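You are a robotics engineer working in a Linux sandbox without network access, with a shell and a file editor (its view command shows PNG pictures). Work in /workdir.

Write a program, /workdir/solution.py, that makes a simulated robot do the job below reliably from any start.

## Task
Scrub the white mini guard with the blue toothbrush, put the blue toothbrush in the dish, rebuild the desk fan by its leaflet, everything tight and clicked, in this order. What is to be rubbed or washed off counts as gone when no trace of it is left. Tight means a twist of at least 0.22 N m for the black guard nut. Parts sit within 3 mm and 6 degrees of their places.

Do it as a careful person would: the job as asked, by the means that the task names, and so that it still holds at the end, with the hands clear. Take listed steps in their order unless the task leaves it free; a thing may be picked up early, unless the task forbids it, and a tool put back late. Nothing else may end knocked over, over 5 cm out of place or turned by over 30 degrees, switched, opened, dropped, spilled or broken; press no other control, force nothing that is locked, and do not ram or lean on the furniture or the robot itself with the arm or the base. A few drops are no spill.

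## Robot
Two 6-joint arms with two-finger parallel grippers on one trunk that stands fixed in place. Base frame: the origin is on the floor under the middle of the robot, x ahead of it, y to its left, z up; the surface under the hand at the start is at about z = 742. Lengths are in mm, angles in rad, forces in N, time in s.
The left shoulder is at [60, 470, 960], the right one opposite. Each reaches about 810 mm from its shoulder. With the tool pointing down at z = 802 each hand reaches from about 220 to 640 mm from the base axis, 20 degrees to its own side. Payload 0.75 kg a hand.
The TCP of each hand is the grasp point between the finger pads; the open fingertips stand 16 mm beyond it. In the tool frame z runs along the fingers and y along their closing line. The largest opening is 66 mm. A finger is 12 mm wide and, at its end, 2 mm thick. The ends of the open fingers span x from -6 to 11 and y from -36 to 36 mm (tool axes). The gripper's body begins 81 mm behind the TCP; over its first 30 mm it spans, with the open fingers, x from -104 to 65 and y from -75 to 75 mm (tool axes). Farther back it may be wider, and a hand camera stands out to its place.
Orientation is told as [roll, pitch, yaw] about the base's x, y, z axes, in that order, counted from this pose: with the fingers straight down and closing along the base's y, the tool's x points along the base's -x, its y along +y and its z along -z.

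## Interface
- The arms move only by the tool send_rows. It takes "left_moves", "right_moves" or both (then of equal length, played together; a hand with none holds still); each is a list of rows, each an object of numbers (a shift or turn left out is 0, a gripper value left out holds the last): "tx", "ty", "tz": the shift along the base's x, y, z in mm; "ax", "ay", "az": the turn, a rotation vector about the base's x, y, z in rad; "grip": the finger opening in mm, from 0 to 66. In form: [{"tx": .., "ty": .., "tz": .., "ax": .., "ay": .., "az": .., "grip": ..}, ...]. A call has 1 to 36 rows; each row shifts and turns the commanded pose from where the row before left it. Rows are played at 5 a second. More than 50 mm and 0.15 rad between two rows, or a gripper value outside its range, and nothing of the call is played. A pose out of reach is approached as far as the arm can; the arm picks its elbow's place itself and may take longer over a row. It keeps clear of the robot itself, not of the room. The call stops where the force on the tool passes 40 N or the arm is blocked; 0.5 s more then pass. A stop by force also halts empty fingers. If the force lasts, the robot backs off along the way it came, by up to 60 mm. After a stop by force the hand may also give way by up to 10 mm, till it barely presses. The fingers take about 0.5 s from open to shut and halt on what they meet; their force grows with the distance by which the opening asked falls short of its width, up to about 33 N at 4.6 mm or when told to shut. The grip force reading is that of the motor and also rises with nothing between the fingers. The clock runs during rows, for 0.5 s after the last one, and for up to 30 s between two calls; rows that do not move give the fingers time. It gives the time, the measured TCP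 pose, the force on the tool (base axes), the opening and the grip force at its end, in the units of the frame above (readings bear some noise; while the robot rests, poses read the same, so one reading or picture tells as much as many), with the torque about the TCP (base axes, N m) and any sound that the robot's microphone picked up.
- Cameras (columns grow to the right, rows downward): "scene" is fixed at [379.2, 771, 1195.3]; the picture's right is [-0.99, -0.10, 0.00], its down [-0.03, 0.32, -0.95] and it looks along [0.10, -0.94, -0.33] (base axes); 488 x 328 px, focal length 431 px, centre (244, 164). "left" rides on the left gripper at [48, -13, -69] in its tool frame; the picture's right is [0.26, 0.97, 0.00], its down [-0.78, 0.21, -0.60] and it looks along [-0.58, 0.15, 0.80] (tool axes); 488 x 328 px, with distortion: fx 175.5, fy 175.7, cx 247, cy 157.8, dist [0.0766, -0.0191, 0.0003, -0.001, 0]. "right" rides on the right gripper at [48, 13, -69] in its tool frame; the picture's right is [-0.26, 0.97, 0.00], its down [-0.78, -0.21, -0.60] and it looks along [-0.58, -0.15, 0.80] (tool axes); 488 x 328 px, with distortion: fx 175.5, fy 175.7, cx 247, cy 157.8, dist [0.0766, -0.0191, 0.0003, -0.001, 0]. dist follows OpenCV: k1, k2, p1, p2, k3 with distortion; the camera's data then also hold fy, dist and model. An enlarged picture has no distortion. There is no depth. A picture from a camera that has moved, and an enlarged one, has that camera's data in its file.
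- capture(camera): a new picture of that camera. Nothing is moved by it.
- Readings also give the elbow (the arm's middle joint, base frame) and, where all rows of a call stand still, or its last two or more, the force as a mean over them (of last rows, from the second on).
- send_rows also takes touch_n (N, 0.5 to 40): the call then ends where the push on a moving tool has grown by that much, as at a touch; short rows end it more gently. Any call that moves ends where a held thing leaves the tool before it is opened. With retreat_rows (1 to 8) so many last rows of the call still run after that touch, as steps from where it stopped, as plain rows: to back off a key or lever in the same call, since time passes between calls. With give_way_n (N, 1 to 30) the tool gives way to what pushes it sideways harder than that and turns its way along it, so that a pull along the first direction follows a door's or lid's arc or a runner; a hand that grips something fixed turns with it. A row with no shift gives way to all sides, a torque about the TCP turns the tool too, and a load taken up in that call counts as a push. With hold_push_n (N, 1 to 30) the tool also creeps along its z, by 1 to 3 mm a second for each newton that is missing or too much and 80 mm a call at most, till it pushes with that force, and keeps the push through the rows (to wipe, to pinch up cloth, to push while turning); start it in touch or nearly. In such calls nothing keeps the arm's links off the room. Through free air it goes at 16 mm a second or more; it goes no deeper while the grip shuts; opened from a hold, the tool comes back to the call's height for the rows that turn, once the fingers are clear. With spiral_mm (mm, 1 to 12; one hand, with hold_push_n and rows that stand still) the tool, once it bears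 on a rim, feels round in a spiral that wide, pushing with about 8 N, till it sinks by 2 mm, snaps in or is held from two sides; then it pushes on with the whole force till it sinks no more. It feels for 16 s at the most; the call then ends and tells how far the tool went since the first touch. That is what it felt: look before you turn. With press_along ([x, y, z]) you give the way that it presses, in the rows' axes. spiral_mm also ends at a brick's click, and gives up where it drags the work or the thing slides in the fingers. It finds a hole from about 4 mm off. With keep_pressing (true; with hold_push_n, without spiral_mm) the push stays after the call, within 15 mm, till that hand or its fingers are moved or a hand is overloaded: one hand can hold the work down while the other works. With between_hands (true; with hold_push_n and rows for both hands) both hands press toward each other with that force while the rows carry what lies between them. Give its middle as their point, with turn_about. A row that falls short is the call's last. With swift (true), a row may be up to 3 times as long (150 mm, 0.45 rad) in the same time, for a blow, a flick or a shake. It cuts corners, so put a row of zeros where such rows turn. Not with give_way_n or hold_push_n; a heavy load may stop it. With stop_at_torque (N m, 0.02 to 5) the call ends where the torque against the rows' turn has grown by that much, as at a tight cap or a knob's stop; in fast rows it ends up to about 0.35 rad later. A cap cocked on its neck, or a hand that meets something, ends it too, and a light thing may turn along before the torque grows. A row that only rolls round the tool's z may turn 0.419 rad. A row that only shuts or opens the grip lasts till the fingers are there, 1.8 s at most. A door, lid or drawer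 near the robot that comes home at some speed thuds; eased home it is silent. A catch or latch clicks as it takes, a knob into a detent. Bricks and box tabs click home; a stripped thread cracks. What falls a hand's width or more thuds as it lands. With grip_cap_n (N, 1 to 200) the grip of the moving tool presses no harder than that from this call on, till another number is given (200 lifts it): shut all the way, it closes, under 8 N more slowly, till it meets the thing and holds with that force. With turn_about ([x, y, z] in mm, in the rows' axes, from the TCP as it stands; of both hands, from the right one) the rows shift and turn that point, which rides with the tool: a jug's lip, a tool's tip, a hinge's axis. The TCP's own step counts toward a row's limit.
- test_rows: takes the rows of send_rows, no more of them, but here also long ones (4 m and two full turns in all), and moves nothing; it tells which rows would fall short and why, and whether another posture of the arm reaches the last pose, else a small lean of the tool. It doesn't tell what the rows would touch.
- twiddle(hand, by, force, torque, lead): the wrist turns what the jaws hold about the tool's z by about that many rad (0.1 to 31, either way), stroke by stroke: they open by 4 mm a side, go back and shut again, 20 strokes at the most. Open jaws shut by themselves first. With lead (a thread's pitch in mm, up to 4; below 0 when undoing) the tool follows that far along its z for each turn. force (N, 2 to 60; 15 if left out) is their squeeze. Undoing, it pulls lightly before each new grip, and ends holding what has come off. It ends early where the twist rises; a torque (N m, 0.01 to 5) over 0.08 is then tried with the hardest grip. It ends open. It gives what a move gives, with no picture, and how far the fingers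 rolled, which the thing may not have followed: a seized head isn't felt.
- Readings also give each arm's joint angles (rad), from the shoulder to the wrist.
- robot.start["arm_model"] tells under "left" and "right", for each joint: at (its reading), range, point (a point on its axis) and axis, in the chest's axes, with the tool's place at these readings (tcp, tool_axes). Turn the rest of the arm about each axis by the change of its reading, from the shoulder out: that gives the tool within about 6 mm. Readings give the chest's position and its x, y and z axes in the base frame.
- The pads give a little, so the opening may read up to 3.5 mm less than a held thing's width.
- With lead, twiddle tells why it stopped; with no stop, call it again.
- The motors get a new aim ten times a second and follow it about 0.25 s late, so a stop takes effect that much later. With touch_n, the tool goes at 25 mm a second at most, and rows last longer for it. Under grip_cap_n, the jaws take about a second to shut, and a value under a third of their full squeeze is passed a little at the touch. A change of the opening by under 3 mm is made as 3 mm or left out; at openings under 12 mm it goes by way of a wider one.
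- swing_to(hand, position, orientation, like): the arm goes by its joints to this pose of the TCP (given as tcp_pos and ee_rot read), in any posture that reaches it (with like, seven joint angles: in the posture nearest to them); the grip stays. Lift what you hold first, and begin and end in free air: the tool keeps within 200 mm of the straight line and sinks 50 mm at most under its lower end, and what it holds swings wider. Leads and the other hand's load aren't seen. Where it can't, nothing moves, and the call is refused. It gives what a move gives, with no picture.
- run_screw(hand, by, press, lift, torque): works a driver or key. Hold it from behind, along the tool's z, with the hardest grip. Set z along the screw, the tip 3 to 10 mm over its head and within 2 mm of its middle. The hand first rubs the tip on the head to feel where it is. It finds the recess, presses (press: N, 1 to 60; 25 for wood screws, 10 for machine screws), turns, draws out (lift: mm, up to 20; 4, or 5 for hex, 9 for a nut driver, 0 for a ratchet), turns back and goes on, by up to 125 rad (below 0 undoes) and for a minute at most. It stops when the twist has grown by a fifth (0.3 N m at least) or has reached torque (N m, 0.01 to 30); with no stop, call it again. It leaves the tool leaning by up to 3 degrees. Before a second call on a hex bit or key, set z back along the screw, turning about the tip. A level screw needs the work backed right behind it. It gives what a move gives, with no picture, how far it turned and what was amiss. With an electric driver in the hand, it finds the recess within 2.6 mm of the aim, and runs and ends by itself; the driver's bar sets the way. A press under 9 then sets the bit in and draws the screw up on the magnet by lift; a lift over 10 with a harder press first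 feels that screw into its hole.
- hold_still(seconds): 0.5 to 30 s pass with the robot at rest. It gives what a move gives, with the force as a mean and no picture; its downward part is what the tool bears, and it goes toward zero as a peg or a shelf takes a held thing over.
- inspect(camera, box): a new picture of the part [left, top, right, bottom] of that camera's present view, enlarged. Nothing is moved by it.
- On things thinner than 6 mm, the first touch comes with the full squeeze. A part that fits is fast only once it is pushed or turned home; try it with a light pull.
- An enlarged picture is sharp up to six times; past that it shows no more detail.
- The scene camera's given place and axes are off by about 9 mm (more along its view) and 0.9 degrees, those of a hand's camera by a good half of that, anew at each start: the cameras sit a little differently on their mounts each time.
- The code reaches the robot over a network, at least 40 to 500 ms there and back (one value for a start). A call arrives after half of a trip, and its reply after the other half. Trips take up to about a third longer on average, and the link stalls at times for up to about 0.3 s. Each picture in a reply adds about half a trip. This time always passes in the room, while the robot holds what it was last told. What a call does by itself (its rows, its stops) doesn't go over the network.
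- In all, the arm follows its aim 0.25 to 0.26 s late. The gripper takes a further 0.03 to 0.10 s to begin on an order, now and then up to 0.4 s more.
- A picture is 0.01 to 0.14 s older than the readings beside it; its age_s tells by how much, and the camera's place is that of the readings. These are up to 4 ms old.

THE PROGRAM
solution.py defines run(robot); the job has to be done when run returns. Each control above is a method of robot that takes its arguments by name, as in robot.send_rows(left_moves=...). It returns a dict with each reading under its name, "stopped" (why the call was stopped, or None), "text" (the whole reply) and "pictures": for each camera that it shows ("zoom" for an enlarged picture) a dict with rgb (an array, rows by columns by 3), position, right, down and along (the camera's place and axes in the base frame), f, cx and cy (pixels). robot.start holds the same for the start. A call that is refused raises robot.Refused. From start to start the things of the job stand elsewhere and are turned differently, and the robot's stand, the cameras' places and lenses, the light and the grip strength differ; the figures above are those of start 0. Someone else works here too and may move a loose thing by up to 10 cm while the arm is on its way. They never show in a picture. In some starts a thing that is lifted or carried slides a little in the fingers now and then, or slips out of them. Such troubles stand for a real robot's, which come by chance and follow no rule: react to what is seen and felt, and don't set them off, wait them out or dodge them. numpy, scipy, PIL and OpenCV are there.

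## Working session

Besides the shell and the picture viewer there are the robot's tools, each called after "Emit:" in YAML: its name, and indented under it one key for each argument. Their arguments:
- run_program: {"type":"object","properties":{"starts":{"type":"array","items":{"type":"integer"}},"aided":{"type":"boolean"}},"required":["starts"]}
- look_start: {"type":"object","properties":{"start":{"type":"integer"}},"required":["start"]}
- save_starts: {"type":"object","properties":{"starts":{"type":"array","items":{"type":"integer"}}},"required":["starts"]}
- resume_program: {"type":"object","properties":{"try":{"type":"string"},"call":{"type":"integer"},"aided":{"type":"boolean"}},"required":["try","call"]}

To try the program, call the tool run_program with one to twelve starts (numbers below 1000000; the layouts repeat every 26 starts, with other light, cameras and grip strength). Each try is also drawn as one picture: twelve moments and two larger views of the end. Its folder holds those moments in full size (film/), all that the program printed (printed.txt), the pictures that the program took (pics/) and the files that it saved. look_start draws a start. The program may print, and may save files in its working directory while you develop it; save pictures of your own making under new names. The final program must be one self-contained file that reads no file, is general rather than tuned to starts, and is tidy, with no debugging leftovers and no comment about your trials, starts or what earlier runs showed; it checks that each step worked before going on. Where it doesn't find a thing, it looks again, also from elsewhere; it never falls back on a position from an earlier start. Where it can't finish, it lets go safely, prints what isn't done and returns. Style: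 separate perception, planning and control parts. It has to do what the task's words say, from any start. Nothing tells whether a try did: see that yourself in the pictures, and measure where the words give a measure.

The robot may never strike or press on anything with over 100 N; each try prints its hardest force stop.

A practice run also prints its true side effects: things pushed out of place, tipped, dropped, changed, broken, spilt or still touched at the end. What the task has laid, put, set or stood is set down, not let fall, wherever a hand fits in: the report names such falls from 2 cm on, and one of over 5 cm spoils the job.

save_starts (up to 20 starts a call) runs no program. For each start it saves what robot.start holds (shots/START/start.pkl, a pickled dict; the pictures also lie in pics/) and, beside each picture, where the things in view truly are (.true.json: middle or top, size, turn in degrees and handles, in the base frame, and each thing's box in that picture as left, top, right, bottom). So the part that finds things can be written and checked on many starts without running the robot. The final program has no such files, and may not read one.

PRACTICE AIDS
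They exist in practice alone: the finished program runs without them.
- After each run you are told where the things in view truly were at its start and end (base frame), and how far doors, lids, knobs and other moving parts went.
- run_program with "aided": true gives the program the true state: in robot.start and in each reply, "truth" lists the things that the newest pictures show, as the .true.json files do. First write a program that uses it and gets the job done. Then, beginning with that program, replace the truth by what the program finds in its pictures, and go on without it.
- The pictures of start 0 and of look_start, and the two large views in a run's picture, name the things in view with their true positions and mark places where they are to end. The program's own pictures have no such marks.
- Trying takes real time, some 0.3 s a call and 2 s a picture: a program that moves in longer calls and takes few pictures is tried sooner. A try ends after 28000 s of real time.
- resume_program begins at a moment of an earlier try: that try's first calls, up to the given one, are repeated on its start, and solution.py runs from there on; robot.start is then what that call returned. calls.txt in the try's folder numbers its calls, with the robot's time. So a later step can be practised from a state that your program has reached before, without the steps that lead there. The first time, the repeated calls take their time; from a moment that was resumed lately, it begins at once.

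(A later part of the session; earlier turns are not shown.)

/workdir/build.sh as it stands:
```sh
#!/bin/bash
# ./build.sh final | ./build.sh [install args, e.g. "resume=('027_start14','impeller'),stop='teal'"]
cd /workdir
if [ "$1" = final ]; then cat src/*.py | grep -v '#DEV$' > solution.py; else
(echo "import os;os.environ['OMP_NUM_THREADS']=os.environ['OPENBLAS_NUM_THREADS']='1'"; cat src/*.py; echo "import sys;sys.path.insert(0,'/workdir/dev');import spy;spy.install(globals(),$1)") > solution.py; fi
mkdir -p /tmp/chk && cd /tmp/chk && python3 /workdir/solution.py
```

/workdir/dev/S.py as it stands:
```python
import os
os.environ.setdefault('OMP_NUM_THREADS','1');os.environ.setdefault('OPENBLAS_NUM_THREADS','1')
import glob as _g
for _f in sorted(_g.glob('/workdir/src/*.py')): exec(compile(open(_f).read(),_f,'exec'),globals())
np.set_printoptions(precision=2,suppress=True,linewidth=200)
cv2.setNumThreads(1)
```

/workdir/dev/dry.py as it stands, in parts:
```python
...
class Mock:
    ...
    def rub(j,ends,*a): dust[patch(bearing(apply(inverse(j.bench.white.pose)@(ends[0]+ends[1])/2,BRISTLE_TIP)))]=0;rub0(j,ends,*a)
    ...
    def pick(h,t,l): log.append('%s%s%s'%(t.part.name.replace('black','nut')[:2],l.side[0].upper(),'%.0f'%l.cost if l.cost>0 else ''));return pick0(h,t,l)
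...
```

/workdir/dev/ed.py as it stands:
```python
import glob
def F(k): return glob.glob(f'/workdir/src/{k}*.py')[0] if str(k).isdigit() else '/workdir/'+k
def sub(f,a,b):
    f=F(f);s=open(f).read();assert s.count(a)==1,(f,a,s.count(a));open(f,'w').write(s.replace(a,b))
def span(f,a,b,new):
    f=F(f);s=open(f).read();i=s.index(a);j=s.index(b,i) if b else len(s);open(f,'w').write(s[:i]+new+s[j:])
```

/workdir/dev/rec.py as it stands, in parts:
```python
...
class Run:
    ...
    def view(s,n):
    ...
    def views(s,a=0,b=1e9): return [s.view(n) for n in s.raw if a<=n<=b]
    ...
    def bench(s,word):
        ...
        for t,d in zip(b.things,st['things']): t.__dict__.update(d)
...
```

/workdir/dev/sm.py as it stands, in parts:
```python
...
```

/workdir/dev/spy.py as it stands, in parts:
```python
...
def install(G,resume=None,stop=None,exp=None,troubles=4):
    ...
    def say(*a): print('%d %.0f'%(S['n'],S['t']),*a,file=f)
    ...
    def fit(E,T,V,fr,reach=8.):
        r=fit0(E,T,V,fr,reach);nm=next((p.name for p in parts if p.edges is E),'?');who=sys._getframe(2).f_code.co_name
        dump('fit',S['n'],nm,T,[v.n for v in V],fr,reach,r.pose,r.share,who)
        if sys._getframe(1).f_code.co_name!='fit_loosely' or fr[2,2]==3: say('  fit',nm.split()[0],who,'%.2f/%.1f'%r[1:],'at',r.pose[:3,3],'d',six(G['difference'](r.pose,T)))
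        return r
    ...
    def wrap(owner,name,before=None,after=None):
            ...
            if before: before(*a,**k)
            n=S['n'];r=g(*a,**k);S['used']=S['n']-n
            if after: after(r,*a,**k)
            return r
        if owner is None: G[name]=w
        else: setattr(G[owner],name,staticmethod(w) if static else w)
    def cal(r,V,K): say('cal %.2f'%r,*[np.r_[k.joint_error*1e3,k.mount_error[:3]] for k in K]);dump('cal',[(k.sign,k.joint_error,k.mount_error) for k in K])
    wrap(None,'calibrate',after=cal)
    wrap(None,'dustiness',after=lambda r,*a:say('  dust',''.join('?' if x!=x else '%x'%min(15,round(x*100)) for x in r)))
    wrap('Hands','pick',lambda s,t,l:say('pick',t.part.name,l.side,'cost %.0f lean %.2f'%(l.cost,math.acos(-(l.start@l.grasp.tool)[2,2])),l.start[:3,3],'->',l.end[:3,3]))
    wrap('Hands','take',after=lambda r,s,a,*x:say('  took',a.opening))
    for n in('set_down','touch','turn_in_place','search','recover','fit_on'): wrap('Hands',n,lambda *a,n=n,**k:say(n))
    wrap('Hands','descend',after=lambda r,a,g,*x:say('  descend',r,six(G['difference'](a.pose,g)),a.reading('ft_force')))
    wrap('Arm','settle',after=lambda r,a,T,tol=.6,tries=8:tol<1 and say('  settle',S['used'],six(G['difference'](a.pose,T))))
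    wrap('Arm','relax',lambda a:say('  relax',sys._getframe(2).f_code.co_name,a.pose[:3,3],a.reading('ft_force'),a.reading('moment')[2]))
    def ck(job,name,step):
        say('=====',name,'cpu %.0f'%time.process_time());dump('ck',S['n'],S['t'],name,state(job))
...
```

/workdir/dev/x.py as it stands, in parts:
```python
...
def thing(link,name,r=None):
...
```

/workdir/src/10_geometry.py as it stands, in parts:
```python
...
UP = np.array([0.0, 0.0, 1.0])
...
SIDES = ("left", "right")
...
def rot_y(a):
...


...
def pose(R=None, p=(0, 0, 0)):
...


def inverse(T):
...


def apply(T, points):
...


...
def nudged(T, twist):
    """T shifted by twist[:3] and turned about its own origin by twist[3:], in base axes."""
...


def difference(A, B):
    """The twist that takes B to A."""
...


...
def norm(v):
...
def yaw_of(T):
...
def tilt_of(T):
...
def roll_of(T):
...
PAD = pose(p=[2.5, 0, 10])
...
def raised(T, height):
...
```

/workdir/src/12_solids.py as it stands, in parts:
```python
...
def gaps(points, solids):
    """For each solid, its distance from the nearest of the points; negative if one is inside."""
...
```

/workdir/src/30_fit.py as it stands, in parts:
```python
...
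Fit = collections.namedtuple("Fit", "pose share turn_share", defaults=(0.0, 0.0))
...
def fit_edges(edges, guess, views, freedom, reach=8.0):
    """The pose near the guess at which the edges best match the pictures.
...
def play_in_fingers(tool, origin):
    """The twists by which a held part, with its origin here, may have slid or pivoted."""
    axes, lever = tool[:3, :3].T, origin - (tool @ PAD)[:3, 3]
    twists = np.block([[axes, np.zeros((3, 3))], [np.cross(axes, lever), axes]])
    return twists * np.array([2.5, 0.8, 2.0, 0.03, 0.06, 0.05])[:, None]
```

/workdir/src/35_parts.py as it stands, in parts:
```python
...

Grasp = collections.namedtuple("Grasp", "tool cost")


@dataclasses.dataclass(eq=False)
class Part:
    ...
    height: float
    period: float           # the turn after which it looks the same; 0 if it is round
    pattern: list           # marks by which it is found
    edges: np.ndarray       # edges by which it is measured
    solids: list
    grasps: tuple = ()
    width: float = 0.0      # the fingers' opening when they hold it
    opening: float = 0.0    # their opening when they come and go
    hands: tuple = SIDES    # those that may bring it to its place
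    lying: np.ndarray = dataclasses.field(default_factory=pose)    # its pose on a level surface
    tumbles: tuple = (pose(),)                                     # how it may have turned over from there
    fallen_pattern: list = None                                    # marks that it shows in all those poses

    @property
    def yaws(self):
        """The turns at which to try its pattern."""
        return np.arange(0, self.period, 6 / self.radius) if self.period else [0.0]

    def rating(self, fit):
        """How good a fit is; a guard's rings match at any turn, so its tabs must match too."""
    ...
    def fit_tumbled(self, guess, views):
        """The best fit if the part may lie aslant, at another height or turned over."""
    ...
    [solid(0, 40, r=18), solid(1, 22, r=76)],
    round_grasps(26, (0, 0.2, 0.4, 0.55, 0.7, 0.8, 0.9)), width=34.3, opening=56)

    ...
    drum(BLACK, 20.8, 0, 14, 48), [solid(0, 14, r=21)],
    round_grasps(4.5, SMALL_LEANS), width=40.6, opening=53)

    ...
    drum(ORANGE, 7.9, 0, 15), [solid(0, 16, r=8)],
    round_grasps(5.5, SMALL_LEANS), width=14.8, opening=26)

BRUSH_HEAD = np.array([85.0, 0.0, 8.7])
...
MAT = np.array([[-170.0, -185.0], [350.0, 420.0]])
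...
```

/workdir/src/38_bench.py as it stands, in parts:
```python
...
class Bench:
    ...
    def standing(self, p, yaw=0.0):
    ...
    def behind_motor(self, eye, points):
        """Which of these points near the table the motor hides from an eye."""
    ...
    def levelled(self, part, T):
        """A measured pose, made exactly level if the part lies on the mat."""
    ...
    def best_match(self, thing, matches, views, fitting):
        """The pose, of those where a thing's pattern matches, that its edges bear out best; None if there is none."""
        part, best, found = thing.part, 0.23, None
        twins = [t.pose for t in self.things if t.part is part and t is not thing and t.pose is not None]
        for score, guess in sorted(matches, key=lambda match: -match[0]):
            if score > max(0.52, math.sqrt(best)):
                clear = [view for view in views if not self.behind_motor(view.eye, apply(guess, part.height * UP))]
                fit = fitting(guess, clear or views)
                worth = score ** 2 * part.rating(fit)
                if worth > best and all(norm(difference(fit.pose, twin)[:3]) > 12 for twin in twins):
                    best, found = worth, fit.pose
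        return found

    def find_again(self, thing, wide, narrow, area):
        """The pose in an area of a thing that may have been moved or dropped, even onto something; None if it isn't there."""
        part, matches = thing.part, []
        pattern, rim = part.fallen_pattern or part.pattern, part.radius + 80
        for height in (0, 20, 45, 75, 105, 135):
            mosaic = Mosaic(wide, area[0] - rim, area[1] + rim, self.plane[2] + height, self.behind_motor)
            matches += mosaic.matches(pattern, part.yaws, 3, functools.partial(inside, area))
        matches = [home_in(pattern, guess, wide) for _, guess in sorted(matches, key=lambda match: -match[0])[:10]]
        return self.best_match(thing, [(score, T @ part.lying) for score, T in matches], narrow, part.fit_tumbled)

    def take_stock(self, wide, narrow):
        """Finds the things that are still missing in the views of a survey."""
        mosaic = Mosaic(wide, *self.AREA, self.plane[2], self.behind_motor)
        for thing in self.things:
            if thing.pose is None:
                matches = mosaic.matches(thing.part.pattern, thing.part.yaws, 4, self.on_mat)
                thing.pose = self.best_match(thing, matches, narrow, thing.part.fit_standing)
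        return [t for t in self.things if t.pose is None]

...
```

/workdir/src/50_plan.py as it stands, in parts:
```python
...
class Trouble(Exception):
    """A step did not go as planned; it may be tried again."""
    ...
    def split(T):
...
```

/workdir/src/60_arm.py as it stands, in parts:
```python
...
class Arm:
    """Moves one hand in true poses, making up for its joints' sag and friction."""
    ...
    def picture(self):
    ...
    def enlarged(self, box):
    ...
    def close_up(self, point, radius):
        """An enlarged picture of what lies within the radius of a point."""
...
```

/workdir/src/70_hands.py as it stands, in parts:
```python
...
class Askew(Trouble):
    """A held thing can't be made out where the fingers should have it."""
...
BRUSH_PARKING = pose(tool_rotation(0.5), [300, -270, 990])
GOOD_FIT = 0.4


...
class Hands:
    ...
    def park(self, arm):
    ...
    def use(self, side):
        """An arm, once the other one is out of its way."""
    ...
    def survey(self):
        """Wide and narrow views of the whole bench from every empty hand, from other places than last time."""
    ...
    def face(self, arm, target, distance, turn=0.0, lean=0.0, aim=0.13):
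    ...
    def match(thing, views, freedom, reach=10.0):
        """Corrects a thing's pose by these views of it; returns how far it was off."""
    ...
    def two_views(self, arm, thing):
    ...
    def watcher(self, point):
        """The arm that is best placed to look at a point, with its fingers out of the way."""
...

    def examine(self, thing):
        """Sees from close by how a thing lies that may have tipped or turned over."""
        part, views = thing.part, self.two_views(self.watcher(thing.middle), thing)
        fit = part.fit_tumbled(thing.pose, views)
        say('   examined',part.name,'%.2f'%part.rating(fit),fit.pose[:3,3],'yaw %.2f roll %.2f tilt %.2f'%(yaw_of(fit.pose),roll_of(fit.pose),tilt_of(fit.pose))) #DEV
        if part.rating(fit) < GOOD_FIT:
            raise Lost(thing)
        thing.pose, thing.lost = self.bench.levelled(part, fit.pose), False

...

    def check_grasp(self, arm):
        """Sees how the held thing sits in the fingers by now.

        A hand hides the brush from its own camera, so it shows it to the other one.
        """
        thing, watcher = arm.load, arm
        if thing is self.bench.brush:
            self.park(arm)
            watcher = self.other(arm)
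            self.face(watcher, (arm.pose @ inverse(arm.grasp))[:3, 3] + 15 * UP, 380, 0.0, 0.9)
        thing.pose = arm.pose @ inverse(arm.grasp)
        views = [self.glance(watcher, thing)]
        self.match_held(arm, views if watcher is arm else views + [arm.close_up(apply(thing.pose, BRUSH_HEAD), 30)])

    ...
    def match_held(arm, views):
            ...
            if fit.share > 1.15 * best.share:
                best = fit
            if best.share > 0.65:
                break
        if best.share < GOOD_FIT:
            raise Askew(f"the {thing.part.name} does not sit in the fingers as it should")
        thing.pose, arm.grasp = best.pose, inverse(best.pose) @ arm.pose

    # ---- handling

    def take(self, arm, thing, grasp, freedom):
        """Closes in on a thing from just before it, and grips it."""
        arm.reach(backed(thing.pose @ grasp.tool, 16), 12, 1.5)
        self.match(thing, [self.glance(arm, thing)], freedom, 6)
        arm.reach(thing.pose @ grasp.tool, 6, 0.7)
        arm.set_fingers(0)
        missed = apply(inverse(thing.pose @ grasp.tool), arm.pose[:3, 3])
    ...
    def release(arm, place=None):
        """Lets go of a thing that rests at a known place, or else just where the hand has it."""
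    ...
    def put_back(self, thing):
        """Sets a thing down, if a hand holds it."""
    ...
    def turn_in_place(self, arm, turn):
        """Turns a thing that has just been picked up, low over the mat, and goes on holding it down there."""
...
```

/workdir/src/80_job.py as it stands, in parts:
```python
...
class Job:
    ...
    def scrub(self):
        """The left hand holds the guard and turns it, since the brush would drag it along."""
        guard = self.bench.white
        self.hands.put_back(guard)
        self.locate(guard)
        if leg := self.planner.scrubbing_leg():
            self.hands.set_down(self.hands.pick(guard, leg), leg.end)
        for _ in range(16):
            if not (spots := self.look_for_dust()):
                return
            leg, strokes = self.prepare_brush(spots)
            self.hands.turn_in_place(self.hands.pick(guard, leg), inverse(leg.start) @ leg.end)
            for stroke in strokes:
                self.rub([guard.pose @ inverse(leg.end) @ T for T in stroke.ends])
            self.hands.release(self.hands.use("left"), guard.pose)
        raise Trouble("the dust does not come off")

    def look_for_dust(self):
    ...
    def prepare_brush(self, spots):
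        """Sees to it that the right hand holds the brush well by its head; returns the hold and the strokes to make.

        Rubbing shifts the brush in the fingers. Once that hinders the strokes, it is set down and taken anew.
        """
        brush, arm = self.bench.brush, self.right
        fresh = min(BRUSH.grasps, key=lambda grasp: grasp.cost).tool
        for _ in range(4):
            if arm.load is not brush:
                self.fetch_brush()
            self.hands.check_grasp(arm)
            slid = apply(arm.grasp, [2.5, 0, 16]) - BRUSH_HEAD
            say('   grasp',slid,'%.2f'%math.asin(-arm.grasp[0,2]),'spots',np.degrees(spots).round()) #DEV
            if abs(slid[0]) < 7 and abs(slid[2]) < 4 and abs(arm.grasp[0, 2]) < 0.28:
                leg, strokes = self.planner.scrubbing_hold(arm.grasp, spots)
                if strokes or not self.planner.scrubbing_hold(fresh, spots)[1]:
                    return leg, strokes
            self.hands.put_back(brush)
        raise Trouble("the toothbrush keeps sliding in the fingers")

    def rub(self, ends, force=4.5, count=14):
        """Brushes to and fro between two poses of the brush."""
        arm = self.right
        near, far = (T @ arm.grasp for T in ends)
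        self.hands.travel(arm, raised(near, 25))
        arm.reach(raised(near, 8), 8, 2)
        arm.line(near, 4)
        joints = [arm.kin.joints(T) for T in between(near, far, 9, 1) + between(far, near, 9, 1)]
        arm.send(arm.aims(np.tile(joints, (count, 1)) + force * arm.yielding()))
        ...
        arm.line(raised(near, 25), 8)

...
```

View /workdir/v/a.png

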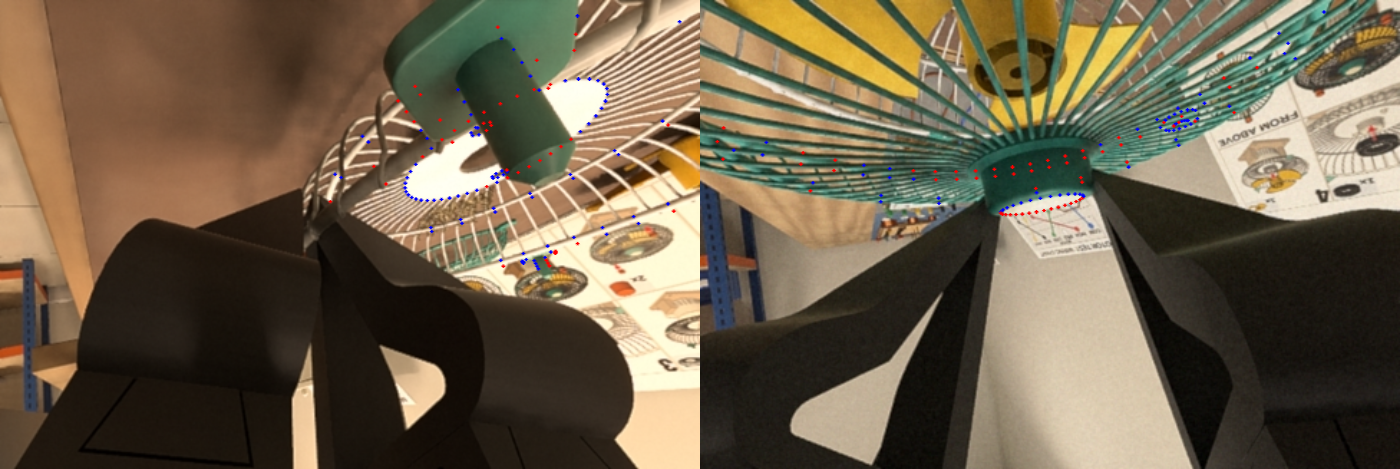

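```bash
cd /workdir/dev; cat > /tmp/e.py <<'E'
from ed import *
sub(30,'''    return twists * np.array([2.5, 0.8, 2.0, 0.03, 0.06, 0.05])[:, None]
''','''    return twists * np.array([2.5, 0.8, 2.0, 0.03, 0.06, 0.05])[:, None]


def fit_held(edges, T, views, tool):
    """The best fit for a part that the tool took at T and that may have slid or pivoted in the fingers since."""
    pad, best = tool @ PAD, Fit(T)
    guesses = [raised(pad @ pose(rot_y(pivot)) @ inverse(pad) @ T, -drop)
               for pivot in (0, 0.12, -0.12, 0.24, -0.24, 0.38, -0.38, 0.55, -0.55) for drop in (0, 3, 6)]
    guesses += [nudged(T, twist) for twist in np.random.default_rng(0).normal(0, 2, (50, 6)) @ play_in_fingers(tool, T[:3, 3])]
    for guess in guesses:
        fit = fit_edges(edges, guess, views, play_in_fingers(tool, guess[:3, 3]), 12)
        if fit.share > 1.15 * best.share:
            best = fit
        if best.share > 0.68:
            break
    return best
''')
span(70,'''        self.match_held(arm, views if''','    # ---- handling','''        if watcher is not arm:
            views.append(arm.close_up(apply(thing.pose, BRUSH_HEAD), 30))
        fit = fit_held(thing.part.edges, thing.pose, views, arm.pose)
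        if fit.share < GOOD_FIT:
            raise Askew(f"the {thing.part.name} does not sit in the fingers as it should")
        thing.pose, arm.grasp = fit.pose, inverse(fit.pose) @ arm.pose

''')
span(70,'    def examine(self, thing):','    def check_grasp','''    def examine(self, thing, guess):
        """Sees from close by how a thing lies that may have tipped or turned over; tells whether it is there."""
        part, seen = thing.part, dataclasses.replace(thing, pose=guess)
        fit = part.fit_tumbled(guess, self.two_views(self.watcher(seen.middle), seen))
        say('   examined',part.name,'%.2f'%part.rating(fit),fit.pose[:3,3],'yaw %.2f roll %.2f tilt %.2f'%(yaw_of(fit.pose),roll_of(fit.pose),tilt_of(fit.pose))) #DEV
        if part.rating(fit) > part.sure_fit:
            thing.pose, thing.lost = self.bench.levelled(part, fit.pose), False
        return not thing.lost

    def look_round(self, centre):
        """Wide and narrow views of the area round a place, and that area."""
        arm, wide, narrow = self.watcher(centre), [], []
        for turn, lean in ((-1.4, 0.1), (-0.6, 0.2), (0.0, -0.1), (0.6, 0.2), (1.4, 0.1)):
            self.face(arm, centre, 360, turn, lean, 0.33)
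            wide.append(arm.picture())
            narrow.append(arm.enlarged(Arm.STEADY_BOX))
        return wide, narrow, centre[:2] + [[-140], [140]]

    def look_all_over(self):
        for arm in self.arms.values():
            self.park(arm)
        return *self.survey(), self.bench.motor.pose[:2, 3] + MAT + [[-60], [60]]

    def search(self, thing):
        """Looks for a lost thing round where it was last seen, then all over the bench."""
        for look in (functools.partial(self.look_round, self.bench.standing(thing.middle)[:3, 3]), self.look_all_over):
            found = self.bench.find_again(thing, *look())
            if found is not None and self.examine(thing, found):
                return
        raise Trouble(f"the {thing.part.name} can't be found")

''')
sub(70,'GOOD_FIT = 0.4\n','')
sub(35,'''Grasp = collections.namedtuple("Grasp", "tool cost")
''','''Grasp = collections.namedtuple("Grasp", "tool cost")
GOOD_FIT = 0.4
''')
sub(35,'''    hands: tuple = SIDES    # those that may bring it to its place
''','''    hands: tuple = SIDES    # those that may bring it to its place
    sure_fit: float = GOOD_FIT                                     # the rating that tells it from other things
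''')
sub(35,'width=34.3, opening=56)','width=34.3, opening=56, sure_fit=0.48)')
sub(35,'width=40.6, opening=53)','width=40.6, opening=53, sure_fit=0.45)')
sub(35,'width=14.8, opening=26)','width=14.8, opening=26, sure_fit=0.57)')
span(38,'        part, best, found = thing.part, 0.23, None','    def find_again','''        part, best, found = thing.part, 0.17, None
        twins = [t.pose for t in self.things if t.part is part and t is not thing and t.pose is not None]
        for score, guess in sorted(matches, key=lambda match: -match[0]):
            top = apply(guess, part.height * UP)
            if score > max(0.46, math.sqrt(best)) and gaps(top[None], self.fixtures).min() > -6:
                fit = fitting(guess, [view for view in views if not self.behind_motor(view.eye, top)] or views)
                worth = score ** 2 * part.rating(fit) * (part.rating(fit) > part.sure_fit)
                if worth > best and all(norm(difference(fit.pose, twin)[:3]) > 14 for twin in twins):
                    best, found = worth, fit.pose
        return found

''')
sub(38,'thing.part.yaws, 4, self.on_mat)','thing.part.yaws, 12, self.on_mat)')
sub(38,'part.yaws, 3, functools','part.yaws, 3 if height else 6, functools')
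sub(38,'key=lambda match: -match[0])[:10]]','key=lambda match: -match[0])[:14]]')
sub(80,'abs(slid[2]) < 4 and','-6.5 < slid[2] < 5 and')
span(80,'        for _ in range(16):\n            if not (spots','        raise Trouble("the dust does not','''        force, dusty_before = 4.5, math.inf
        for _ in range(16):
            if not (spots := self.look_for_dust()):
                return
            if len(spots) >= dusty_before:
                force = min(force + 1.5, 9.0)
                self.hands.put_back(self.bench.brush)
            leg, strokes = self.prepare_brush(spots)
            dusty_before = len(spots) if strokes else math.inf
            self.hands.turn_in_place(self.hands.pick(guard, leg), inverse(leg.start) @ leg.end)
            for stroke in strokes:
                self.rub([guard.pose @ inverse(leg.end) @ T for T in stroke.ends], force)
            self.hands.release(self.hands.use("left"), guard.pose)
''')
sub(80,'def rub(self, ends, force=4.5, count=14):','def rub(self, ends, force, count=14):')
sub('dev/spy.py',"if sys._getframe(1).f_code.co_name!='fit_loosely' or fr[2,2]==3: say(","if sys._getframe(1).f_code.co_name not in('fit_loosely','fit_held') and who!='fit_tumbled': say(")
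sub('dev/spy.py',"    wrap(None,'dustiness'","    wrap(None,'fit_held',after=lambda r,E,T,*a:say('  held',next(p.name for p in parts if p.edges is E).split()[0],'%.2f'%r.share,'at',r.pose[:3,3],'d',six(G['difference'](r.pose,T))))\n    wrap(None,'dustiness'")
E
python3 - < /tmp/e.py; cd ..; ./build.sh "troubles=7"
for r in runs/0{34,37,38,39,40,41,46,50,56}_*; do grep -E "pick |left the tool|took|set_down|fit_on|turn_in|   rub" $r/trace.txt | awk -v r=$r '/ pick /&&!/fit/{p[$7]=$4; p[$6]=$4; p[$8]=$4; last=$4} /took/{t=$2;n=$1} /\*\*.*left the tool/{print r,last,"calls",$1-n,"s",$2-t,$8,$9}'; done; grep -n "match_held\|examine\|search" dev/dry.py
```

```text
runs/034_start1 blue calls 74 s 109 5 (left
runs/046_start59 blue calls 2 s 2 3 (right
runs/046_start59 blue calls 2 s 2 3 (right
runs/050_start79 teal calls 8 s 17 10 (right
runs/050_start81 white calls 7 s 17 4 (right
runs/050_start82 teal calls 8 s 17 9 (right
runs/050_start85 teal calls 14 s 32 8 (right
runs/050_start99 teal calls 8 s 16 9 (right
runs/056_start105 teal calls 3 s 6 9 (right
runs/056_start105 orange calls 2 s 3 5 (right
runs/056_start105 orange calls 2 s 4 10 (right
runs/056_start108 black calls 92 s 157 1 (right
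runs/056_start108 black calls 93 s 159 6 (right
runs/056_start109 white calls 2 s 4 9 (right
runs/056_start121 teal calls 9 s 16 13 (left
```

```bash
cd /workdir; cat dev/dryall.sh; timeout 570 bash dev/dryall.sh 2>&1 | cut -c1-220
```

```text
cd /workdir/dev; python3 dry.py $1 $(seq 0 12) > /tmp/a 2>&1 & python3 dry.py $1 $(seq 13 25) >/tmp/b 2>&1; wait; cat /tmp/a /tmp/b
0 blR4 wwworR10 orR10 whR0 nuL11 nuR1 yeL16 yeR0 teR2 orR2 orR3  970s/15
1 whL0 blR3 wwwwworR12 orR11 whR0 nuL3 yeL3 teR11 orR5 orR3  1033s/21
2 whL0 blR3 wwwworR12 orR11 whR1 nuL3 yeL5 teR13 orR5 orR3 {'r:limit:mounttea:travel<fit_on<mount': (0.4, 1.2, 0.6, 0.8, 0.7, 2.0)} 993s/24
3 whL0 blR7 wwwworL22 orR11 whL0 nuL2 yeL2 teR16 orL16 orR9 orR3  1065s/23
4 whL0 blR11 wwwwwhR0 nuL2 yeL1 teR21 teL2 orL19 orR9 orL6  1045s/24
5 blR4 wwwnuR37 orR10 orR11 whR0 nuR1 yeL22 yeR0 teR2 orR2 orR3 {'l:fix:scrubwhi': 2} 973s/15
6 whL0 blR3 wwwworR14 orR11 whR0 nuL3 yeL5 teR8 orR5 orR3 {'r:orange:mounttea': 1} 973s/13
7 whL0 blR4 wwworR15 orR17 whR0 nuL9 nuR1 yeL32 yeR1 teR12 orR3 orR3  1038s/22
8 whL0 blR3 wwwworR10 orR26 whR0 nuL5 yeL6 teR1 orR2 orR3 {'r:motor:clearsma': 1} 994s/16
9 whL0 blR3 wwwworR12 orR11 whL0 nuL3 yeL5 teR11 orR5 orR3  992s/23
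10 whL0 blR4 wwworR10 whR0 nuL10 nuR1 yeL17 yeR0 teR2 orL9 orR2 orR3  1013s/17
11 whL0 blR3 wwwwnuR22 orR11 whL0 nuR1 yeL6 teR1 orL11 orR2 orR3  1029s/18
12 whL0 blR3 wwwworR14 orL17 whL2 nuL3 yeL4 teR11 orR5 orR3  1012s/22
13 blR3 wwwworR10 orR10 whR1 nuL5 yeL6 teR1 orR2 orR3  957s/15
14 whL0 blR3 wworR13 orR13 whR1 nuL9 nuR1 yeL14 yeR0 teR2 orR2 orR3  965s/15
15 whL0 blR3 wwworR10 whL0 nuL5 yeL6 teR1 orR2 orL10 orR3  971s/17
16 blR3 wwwnuR22 orR10 whR0 nuR1 yeL6 teR1 orR2 orR7  910s/14
17 whL0 blR16 wwwwwworL21 orR13 whR0 nuL2 yeL2 teR15 orL16 orR9 orR3  1129s/25
18 blR3 wwworR10 orR10 whR0 nuL10 nuR1 yeL18 yeR1 teR2 orR2 orR3  978s/17
19 whL0 blR3 wwwworR10 whR0 nuL3 yeL4 teR11 orL16 orR4 orR3  996s/22
20 blR3 wwworR26 whR0 nuL5 yeL6 teR1 orL9 orR2 orR3 {'r:motor:clearsma': 3} 928s/16
21 whL0 blR4 wwwworL44 whR0 nuL3 yeL5 teR11 orL15 orR5 orL8  1021s/23
22 whL0 blR3 wwwnuR22 orR10 whR0 nuR1 yeL13 yeR0 teR1 orL10 orR2 orR3  994s/18
23 whL0 blR3 wwwworR12 orR11 whL1 nuL3 yeL3 teR11 orR5 orR3  995s/22
24 whL0 blR4 wwwworL15 whL0 nuL3 yeL5 teR11 orL12 orR5 orR3  1029s/23
25 whL0 blR3 wwwworR12 orR12 whR0 nuL3 yeL5 teR9 orR5 orR3  991s/15
```

```bash
cd /workdir; cp -r src old/src_057
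```

```text
(no output)
```

Emit:
run_program:
  starts: [110,113,114,115,116,117,118,137]

```text
start 110: the program ran to its end; ended at 1610 s after 1008 calls; force stops 0; side effects: none; picture: runs/057_start110/film.png
truly, at the start (base frame, mm): blue toothbrush middle [479.0, -236.0, 759.0], turned -180.0 degrees; white mini guard middle [397.0, 171.0, 769.0], turned -89.0 degrees; dish top [325.0, -121.0, 746.0], turned -90.0 degrees; teal front guard middle [644.0, -101.0, 765.0], turned -86.0 degrees; black guard nut middle [574.0, 249.0, 749.0], turned -8.0 degrees; yellow impeller middle [650.0, 118.0, 762.0], turned 82.0 degrees; orange rim cap middle [453.0, 34.0, 750.0], turned 147.0 degrees; orange rim cap middle [402.0, -185.0, 750.0], turned 114.0 degrees; dish middle [325.0, -121.0, 748.0], turned -90.0 degrees; yellow shaft cap middle [368.0, 351.0, 753.0], turned 90.0 degrees; brass thumb nut middle [315.0, 350.0, 749.0], turned 90.0 degrees; white thermal fuse middle [368.0, 406.0, 754.0], turned -90.0 degrees; brush rest middle [450.0, -236.0, 752.0], turned -90.0 degrees; brass thumb nut middle [315.0, 402.0, 749.0], turned 90.0 degrees; front motor shield middle [450.0, 381.0, 756.0], turned -90.0 degrees; brass thumb nut middle [315.0, 454.0, 749.0], turned 90.0 degrees
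truly, at the end (base frame, mm): blue toothbrush middle [335.0, -117.0, 752.0], turned 85.0 degrees; white mini guard middle [446.0, -97.0, 864.0], turned 90.0 degrees; dish top [325.0, -121.0, 746.0], turned -90.0 degrees; teal front guard middle [446.0, -97.0, 898.0], turned -90.0 degrees; black guard nut middle [445.0, -96.0, 846.0], turned -134.0 degrees; yellow impeller middle [449.0, -95.0, 877.0], turned 52.0 degrees; orange rim cap middle [333.0, -97.0, 887.0], turned -77.0 degrees; orange rim cap middle [559.0, -96.0, 887.0], turned 54.0 degrees; blue bearing cover middle [380.0, 554.0, 754.0], turned 90.0 degrees; front motor shield middle [450.0, 381.0, 756.0], turned -90.0 degrees; rear motor frame middle [490.0, 566.0, 796.0], turned -90.0 degrees; rotor middle [565.0, 371.0, 820.0], turned 90.0 degrees; brush rest middle [450.0, -236.0, 752.0], turned -90.0 degrees; drilled block middle [565.0, 371.0, 764.0], turned 90.0 degrees; dish middle [325.0, -121.0, 748.0], turned -90.0 degrees; white lead middle [637.0, -386.0, 751.0]

start 113: the program ran to its end; ended at 1904 s after 1003 calls; force stops 0; side effects: none; picture: runs/057_start113/film.png
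truly, at the start (base frame, mm): blue toothbrush middle [481.0, -247.0, 759.0], turned -178.0 degrees; white mini guard middle [446.0, 147.0, 769.0], turned -90.0 degrees; dish top [325.0, -121.0, 746.0], turned -90.0 degrees; teal front guard middle [675.0, -111.0, 765.0], turned -180.0 degrees; black guard nut middle [636.0, 269.0, 749.0], turned 96.0 degrees; yellow impeller middle [677.0, 136.0, 762.0], turned 102.0 degrees; orange rim cap middle [394.0, 3.0, 750.0], turned -67.0 degrees; orange rim cap middle [400.0, -188.0, 750.0], turned -78.0 degrees; dish middle [325.0, -121.0, 748.0], turned -90.0 degrees; brush rest middle [452.0, -247.0, 752.0], turned -88.0 degrees; brass thumb nut middle [315.0, 350.0, 749.0], turned 90.0 degrees; yellow shaft cap middle [368.0, 351.0, 753.0], turned 90.0 degrees; brass thumb nut middle [315.0, 402.0, 749.0], turned 90.0 degrees; white thermal fuse middle [368.0, 406.0, 754.0], turned -90.0 degrees; front motor shield middle [450.0, 381.0, 756.0], turned -90.0 degrees; rotor middle [565.0, 371.0, 820.0], turned 90.0 degrees
truly, at the end (base frame, mm): blue toothbrush middle [335.0, -118.0, 752.0], turned 84.0 degrees; white mini guard middle [444.0, -95.0, 864.0], turned -90.0 degrees; dish top [325.0, -121.0, 746.0], turned -90.0 degrees; teal front guard middle [444.0, -95.0, 898.0], turned 90.0 degrees; yellow impeller middle [449.0, -94.0, 877.0], turned 75.0 degrees; orange rim cap middle [331.0, -95.0, 887.0], turned 32.0 degrees; brass thumb nut middle [315.0, 454.0, 749.0], turned 90.0 degrees; brass thumb nut middle [315.0, 402.0, 749.0], turned 90.0 degrees; black capacitor middle [377.0, 468.0, 757.0], turned -90.0 degrees; white thermal fuse middle [368.0, 406.0, 754.0], turned -90.0 degrees; brass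 thumb nut middle [315.0, 350.0, 749.0], turned 90.0 degrees; yellow shaft cap middle [368.0, 351.0, 753.0], turned 90.0 degrees; blue bearing cover middle [380.0, 554.0, 754.0], turned 90.0 degrees; brown plug middle [475.0, -479.0, 770.0], turned 90.0 degrees; front motor shield middle [450.0, 381.0, 756.0], turned -90.0 degrees; brown plug middle [511.0, -479.0, 770.0], turned 90.0 degrees

start 114: the program ran to its end; ended at 1457 s after 859 calls; force stops 0; side effects: none; picture: runs/057_start114/film.png
truly, at the start (base frame, mm): blue toothbrush middle [491.0, -348.0, 759.0], turned -179.0 degrees; white mini guard middle [422.0, 47.0, 769.0], turned -87.0 degrees; dish top [325.0, -221.0, 746.0], turned -90.0 degrees; teal front guard middle [675.0, -211.0, 765.0], turned -180.0 degrees; black guard nut middle [647.0, 189.0, 749.0], turned 98.0 degrees; yellow impeller middle [663.0, 62.0, 762.0], turned -82.0 degrees; orange rim cap middle [498.0, 201.0, 750.0], turned 112.0 degrees; orange rim cap middle [543.0, -243.0, 750.0], turned 94.0 degrees; stator middle [460.0, 651.0, 763.0], turned -90.0 degrees; dish middle [325.0, -221.0, 748.0], turned -90.0 degrees; blue bearing cover middle [380.0, 454.0, 754.0], turned 90.0 degrees; brush rest middle [461.0, -349.0, 752.0], turned -89.0 degrees; rear motor frame middle [490.0, 466.0, 796.0], turned -90.0 degrees; brass thumb nut middle [315.0, 406.0, 749.0], turned 90.0 degrees; black capacitor middle [377.0, 368.0, 757.0], turned -90.0 degrees
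truly, at the end (base frame, mm): blue toothbrush middle [331.0, -218.0, 752.0], turned 88.0 degrees; white mini guard middle [446.0, -195.0, 864.0], turned 90.0 degrees; dish top [325.0, -221.0, 746.0], turned -90.0 degrees; teal front guard middle [447.0, -195.0, 898.0], turned -90.0 degrees; black guard nut middle [445.0, -196.0, 846.0], turned -42.0 degrees; yellow impeller middle [444.0, -192.0, 877.0], turned 151.0 degrees; orange rim cap middle [559.0, -195.0, 887.0], turned 81.0 degrees; orange rim cap middle [333.0, -195.0, 887.0], turned 64.0 degrees; brass thumb nut middle [315.0, 406.0, 749.0], turned 90.0 degrees; blue bearing cover middle [380.0, 454.0, 754.0], turned 90.0 degrees; brass thumb nut middle [315.0, 354.0, 749.0], turned 90.0 degrees; black capacitor middle [377.0, 368.0, 757.0], turned -90.0 degrees; brass thumb nut middle [315.0, 302.0, 749.0], turned 90.0 degrees; white thermal fuse middle [368.0, 306.0, 754.0], turned -90.0 degrees; rear motor frame middle [490.0, 466.0, 796.0], turned -90.0 degrees; brush rest middle [461.0, -349.0, 752.0], turned -89.0 degrees

start 115: the program ran to its end; ended at 1347 s after 910 calls; force stops 0; side effects: none; picture: runs/057_start115/film.png
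truly, at the start (base frame, mm): blue toothbrush middle [430.0, -298.0, 759.0], turned 179.0 degrees; white mini guard middle [377.0, 119.0, 769.0], turned -90.0 degrees; dish top [275.0, -171.0, 746.0], turned -90.0 degrees; teal front guard middle [625.0, -161.0, 765.0], turned -180.0 degrees; black guard nut middle [471.0, -24.0, 749.0], turned 179.0 degrees; yellow impeller middle [629.0, 151.0, 762.0], turned 106.0 degrees; orange rim cap middle [558.0, 32.0, 750.0], turned 113.0 degrees; orange rim cap middle [369.0, -60.0, 750.0], turned 166.0 degrees; dish middle [275.0, -171.0, 748.0], turned -90.0 degrees; brush rest middle [401.0, -297.0, 752.0], turned -91.0 degrees; yellow shaft cap middle [318.0, 301.0, 753.0], turned 90.0 degrees; brass thumb nut middle [265.0, 300.0, 749.0], turned 90.0 degrees; front motor shield middle [400.0, 331.0, 756.0], turned -90.0 degrees; rotor middle [515.0, 321.0, 820.0], turned 90.0 degrees; white thermal fuse middle [318.0, 356.0, 754.0], turned -90.0 degrees; brass thumb nut middle [265.0, 352.0, 749.0], turned 90.0 degrees
truly, at the end (base frame, mm): blue toothbrush middle [281.0, -167.0, 752.0], turned 87.0 degrees; white mini guard middle [396.0, -146.0, 864.0], turned 90.0 degrees; dish top [275.0, -171.0, 746.0], turned -90.0 degrees; teal front guard middle [395.0, -146.0, 898.0], turned -89.0 degrees; black guard nut middle [395.0, -146.0, 846.0], turned 114.0 degrees; yellow impeller middle [397.0, -142.0, 877.0], turned 101.0 degrees; orange rim cap middle [509.0, -146.0, 887.0], turned -16.0 degrees; orange rim cap middle [283.0, -147.0, 887.0], turned 66.0 degrees; black capacitor middle [327.0, 418.0, 757.0], turned -90.0 degrees; brass thumb nut middle [265.0, 404.0, 749.0], turned 90.0 degrees; white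 thermal fuse middle [318.0, 356.0, 754.0], turned -90.0 degrees; brown plug middle [425.0, -529.0, 770.0], turned 90.0 degrees; rear motor frame middle [440.0, 516.0, 796.0], turned -90.0 degrees; front motor shield middle [400.0, 331.0, 756.0], turned -90.0 degrees; brown lead middle [443.0, -436.0, 751.0]; brown plug middle [461.0, -529.0, 770.0], turned 90.0 degrees

start 116: the program ran to its end; ended at 1372 s after 886 calls; force stops 0; side effects: none; picture: runs/057_start116/film.png
truly, at the start (base frame, mm): blue toothbrush middle [467.0, -208.0, 759.0], turned -177.0 degrees; white mini guard middle [404.0, 180.0, 769.0], turned -12.0 degrees; dish top [325.0, -121.0, 746.0], turned -90.0 degrees; teal front guard middle [675.0, -111.0, 765.0], turned -180.0 degrees; black guard nut middle [655.0, 269.0, 749.0], turned -15.0 degrees; yellow impeller middle [645.0, 112.0, 762.0], turned -8.0 degrees; orange rim cap middle [442.0, 11.0, 750.0], turned 53.0 degrees; orange rim cap middle [484.0, -7.0, 750.0], turned 56.0 degrees; dish middle [325.0, -121.0, 748.0], turned -90.0 degrees; yellow shaft cap middle [368.0, 351.0, 753.0], turned 90.0 degrees; brass thumb nut middle [315.0, 350.0, 749.0], turned 90.0 degrees; white thermal fuse middle [368.0, 406.0, 754.0], turned -90.0 degrees; brass thumb nut middle [315.0, 402.0, 749.0], turned 90.0 degrees; front motor shield middle [450.0, 381.0, 756.0], turned -90.0 degrees; brush rest middle [438.0, -210.0, 752.0], turned -87.0 degrees; rotor middle [565.0, 371.0, 820.0], turned 90.0 degrees
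truly, at the end (base frame, mm): blue toothbrush middle [330.0, -116.0, 752.0], turned 87.0 degrees; white mini guard middle [446.0, -97.0, 864.0], turned 90.0 degrees; dish top [325.0, -121.0, 746.0], turned -90.0 degrees; teal front guard middle [446.0, -97.0, 898.0], turned 90.0 degrees; black guard nut middle [445.0, -96.0, 846.0], turned -151.0 degrees; yellow impeller middle [446.0, -100.0, 877.0], turned -28.0 degrees; orange rim cap middle [333.0, -96.0, 887.0], turned -10.0 degrees; orange rim cap middle [559.0, -97.0, 887.0], turned 128.0 degrees; brass thumb nut middle [315.0, 402.0, 749.0], turned 90.0 degrees; white thermal fuse middle [368.0, 406.0, 754.0], turned -90.0 degrees; brass thumb nut middle [315.0, 350.0, 749.0], turned 90.0 degrees; yellow shaft cap middle [368.0, 351.0, 753.0], turned 90.0 degrees; brown plug middle [475.0, -479.0, 770.0], turned 90.0 degrees; front motor shield middle [450.0, 381.0, 756.0], turned -90.0 degrees; brown plug middle [511.0, -479.0, 770.0], turned 90.0 degrees; brown lead middle [493.0, -386.0, 751.0]

start 117: the program ran to its end; ended at 1537 s after 873 calls; force stops 0; side effects: none; picture: runs/057_start117/film.png
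truly, at the start (base frame, mm): blue toothbrush middle [433.0, -293.0, 759.0], turned 177.0 degrees; white mini guard middle [385.0, 119.0, 769.0], turned 84.0 degrees; dish top [275.0, -171.0, 746.0], turned -90.0 degrees; teal front guard middle [625.0, -161.0, 765.0], turned -180.0 degrees; black guard nut middle [670.0, 237.0, 749.0], turned -35.0 degrees; yellow impeller middle [637.0, 93.0, 762.0], turned 110.0 degrees; orange rim cap middle [423.0, -43.0, 750.0], turned -26.0 degrees; orange rim cap middle [382.0, -33.0, 750.0], turned 84.0 degrees; yellow shaft cap middle [318.0, 301.0, 753.0], turned 90.0 degrees; brass thumb nut middle [265.0, 300.0, 749.0], turned 90.0 degrees; front motor shield middle [400.0, 331.0, 756.0], turned -90.0 degrees; white thermal fuse middle [318.0, 356.0, 754.0], turned -90.0 degrees; rotor middle [515.0, 321.0, 820.0], turned 90.0 degrees; dish middle [275.0, -171.0, 748.0], turned -90.0 degrees; brass thumb nut middle [265.0, 352.0, 749.0], turned 90.0 degrees; drilled block middle [515.0, 321.0, 764.0], turned 90.0 degrees
truly, at the end (base frame, mm): blue toothbrush middle [282.0, -167.0, 752.0], turned 86.0 degrees; white mini guard middle [394.0, -146.0, 864.0], turned 90.0 degrees; dish top [275.0, -171.0, 746.0], turned -90.0 degrees; teal front guard middle [395.0, -147.0, 898.0], turned -90.0 degrees; black guard nut middle [395.0, -146.0, 846.0], turned -172.0 degrees; yellow impeller middle [398.0, -143.0, 877.0], turned 86.0 degrees; orange rim cap middle [507.0, -146.0, 887.0], turned -56.0 degrees; orange rim cap middle [281.0, -146.0, 887.0], turned 18.0 degrees; brass thumb nut middle [265.0, 456.0, 749.0], turned 90.0 degrees; brass thumb nut middle [265.0, 404.0, 749.0], turned 90.0 degrees; white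 thermal fuse middle [318.0, 356.0, 754.0], turned -90.0 degrees; brass thumb nut middle [265.0, 352.0, 749.0], turned 90.0 degrees; brown plug middle [425.0, -529.0, 770.0], turned 90.0 degrees; rear motor frame middle [440.0, 516.0, 796.0], turned -90.0 degrees; front motor shield middle [400.0, 331.0, 756.0], turned -90.0 degrees; yellow shaft cap middle [318.0, 301.0, 753.0], turned 90.0 degrees

start 118: the program ran to its end; ended at 1434 s after 873 calls; force stops 0; side effects: none; picture: runs/057_start118/film.png
truly, at the start (base frame, mm): blue toothbrush middle [474.0, -308.0, 759.0], turned -179.0 degrees; white mini guard middle [372.0, 59.0, 769.0], turned -15.0 degrees; dish top [325.0, -221.0, 746.0], turned -90.0 degrees; teal front guard middle [675.0, -211.0, 765.0], turned -180.0 degrees; black guard nut middle [643.0, 171.0, 749.0], turned -83.0 degrees; yellow impeller middle [624.0, 33.0, 762.0], turned 115.0 degrees; orange rim cap middle [529.0, -155.0, 750.0], turned 61.0 degrees; orange rim cap middle [405.0, -120.0, 750.0], turned -88.0 degrees; dish middle [325.0, -221.0, 748.0], turned -90.0 degrees; brass thumb nut middle [315.0, 250.0, 749.0], turned 90.0 degrees; yellow shaft cap middle [368.0, 251.0, 753.0], turned 90.0 degrees; brush rest middle [445.0, -308.0, 752.0], turned -89.0 degrees; brass thumb nut middle [315.0, 302.0, 749.0], turned 90.0 degrees; white thermal fuse middle [368.0, 306.0, 754.0], turned -90.0 degrees; front motor shield middle [450.0, 281.0, 756.0], turned -90.0 degrees; brass thumb nut middle [315.0, 354.0, 749.0], turned 90.0 degrees
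truly, at the end (base frame, mm): blue toothbrush middle [330.0, -218.0, 752.0], turned 88.0 degrees; white mini guard middle [445.0, -196.0, 864.0], turned -89.0 degrees; dish top [325.0, -221.0, 746.0], turned -90.0 degrees; teal front guard middle [445.0, -197.0, 898.0], turned -89.0 degrees; black guard nut middle [445.0, -196.0, 846.0], turned 176.0 degrees; yellow impeller middle [445.0, -192.0, 877.0], turned 134.0 degrees; orange rim cap middle [558.0, -195.0, 887.0], turned 173.0 degrees; orange rim cap middle [332.0, -198.0, 887.0], turned -34.0 degrees; blue bearing cover middle [380.0, 454.0, 754.0], turned 90.0 degrees; black capacitor middle [377.0, 368.0, 757.0], turned -90.0 degrees; brass thumb nut middle [315.0, 354.0, 749.0], turned 90.0 degrees; brass thumb nut middle [315.0, 302.0, 749.0], turned 90.0 degrees; white thermal fuse middle [368.0, 306.0, 754.0], turned -90.0 degrees; rear motor frame middle [490.0, 466.0, 796.0], turned -90.0 degrees; brown lead middle [493.0, -486.0, 751.0]; brass thumb nut middle [315.0, 250.0, 749.0], turned 90.0 degrees

start 137: the program ran to its end; ended at 1357 s after 830 calls; force stops 0; side effects: none; picture: runs/057_start137/film.png
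truly, at the start (base frame, mm): blue toothbrush middle [520.0, -301.0, 759.0], turned -178.0 degrees; white mini guard middle [458.0, 44.0, 769.0], turned -91.0 degrees; dish top [375.0, -221.0, 746.0], turned -90.0 degrees; teal front guard middle [725.0, -211.0, 765.0], turned -180.0 degrees; black guard nut middle [545.0, 204.0, 749.0], turned 179.0 degrees; yellow impeller middle [703.0, 92.0, 762.0], turned -23.0 degrees; orange rim cap middle [561.0, -107.0, 750.0], turned 168.0 degrees; orange rim cap middle [592.0, -152.0, 750.0], turned -163.0 degrees; brass thumb nut middle [365.0, 250.0, 749.0], turned 90.0 degrees; dish middle [375.0, -221.0, 748.0], turned -90.0 degrees; yellow shaft cap middle [418.0, 251.0, 753.0], turned 90.0 degrees; brass thumb nut middle [365.0, 302.0, 749.0], turned 90.0 degrees; white thermal fuse middle [418.0, 306.0, 754.0], turned -90.0 degrees; brass thumb nut middle [365.0, 354.0, 749.0], turned 90.0 degrees; front motor shield middle [500.0, 281.0, 756.0], turned -90.0 degrees; black capacitor middle [427.0, 368.0, 757.0], turned -90.0 degrees
truly, at the end (base frame, mm): blue toothbrush middle [383.0, -216.0, 752.0], turned 86.0 degrees; white mini guard middle [495.0, -196.0, 864.0], turned 90.0 degrees; dish top [375.0, -221.0, 746.0], turned -90.0 degrees; teal front guard middle [494.0, -196.0, 898.0], turned 90.0 degrees; black guard nut middle [495.0, -196.0, 846.0], turned 164.0 degrees; yellow impeller middle [491.0, -195.0, 877.0], turned -144.0 degrees; orange rim cap middle [608.0, -197.0, 887.0], turned 12.0 degrees; orange rim cap middle [382.0, -195.0, 887.0], turned -56.0 degrees; brass thumb nut middle [365.0, 406.0, 749.0], turned 90.0 degrees; blue bearing cover middle [430.0, 454.0, 754.0], turned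 90.0 degrees; brass thumb nut middle [365.0, 354.0, 749.0], turned 90.0 degrees; black capacitor middle [427.0, 368.0, 757.0], turned -90.0 degrees; brass thumb nut middle [365.0, 302.0, 749.0], turned 90.0 degrees; white thermal fuse middle [418.0, 306.0, 754.0], turned -90.0 degrees; brass thumb nut middle [365.0, 250.0, 749.0], turned 90.0 degrees; rear motor frame middle [540.0, 466.0, 796.0], turned -90.0 degrees
```

```bash
cd /workdir; python3 dev/sm.py 057 | cut -c1-200
```

```text
# 057_start110 L6 rubs 10 holds 4 steps 0 76 495 523 595 638 769 830 914 950 1006
   126 158 ** row 3 (right hand): held thing left tool
   126 158 !! scrub: right hand was stopped: row 3 (right hand): held thing left tool.
   260 463 !! scrub: white mini guard is not where it was.
   843 1403 !! mount: right hand has fallen short.
   1008 1610 !! The job is done.
# 057_start113 L9 rubs 12 holds 5 steps 0 76 583 611 679 717 859 896 934 967 1001
   300 607 ** swing_to stopped (right hand): held thing left tool
   1003 1903 !! The job is done.
# 057_start114 L10 rubs 10 holds 4 steps 0 76 369 397 445 482 640 725 764 825 857
   859 1457 !! The job is done.
# 057_start115 L11 rubs 12 holds 4 steps 0 76 377 405 475 522 654 713 752 879 908
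   910 1347 !! The job is done.
# 057_start116 L12 rubs 10 holds 4 steps 0 76 430 458 533 575 710 774 815 850 884
   332 576 !! scrub: white mini guard is not where it was.
   886 1372 !! The job is done.
# 057_start117 L13 rubs 9 holds 4 steps 0 76 405 433 511 546 690 760 798 834 871
   170 330 !! scrub: white mini guard is not where it was.
   873 1537 !! The job is done.
# 057_start118 L14 rubs 9 holds 3 steps 0 76 368 395 475 520 687 767 807 839 871
   80 103 !! scrub: white mini guard is not where it was.
   873 1434 !! The job is done.
# 057_start137 L7 rubs 9 holds 3 steps 0 76 342 370 439 480 643 709 748 786 828
   80 101 !! scrub: white mini guard is not where it was.
   830 1357 !! The job is done.
```

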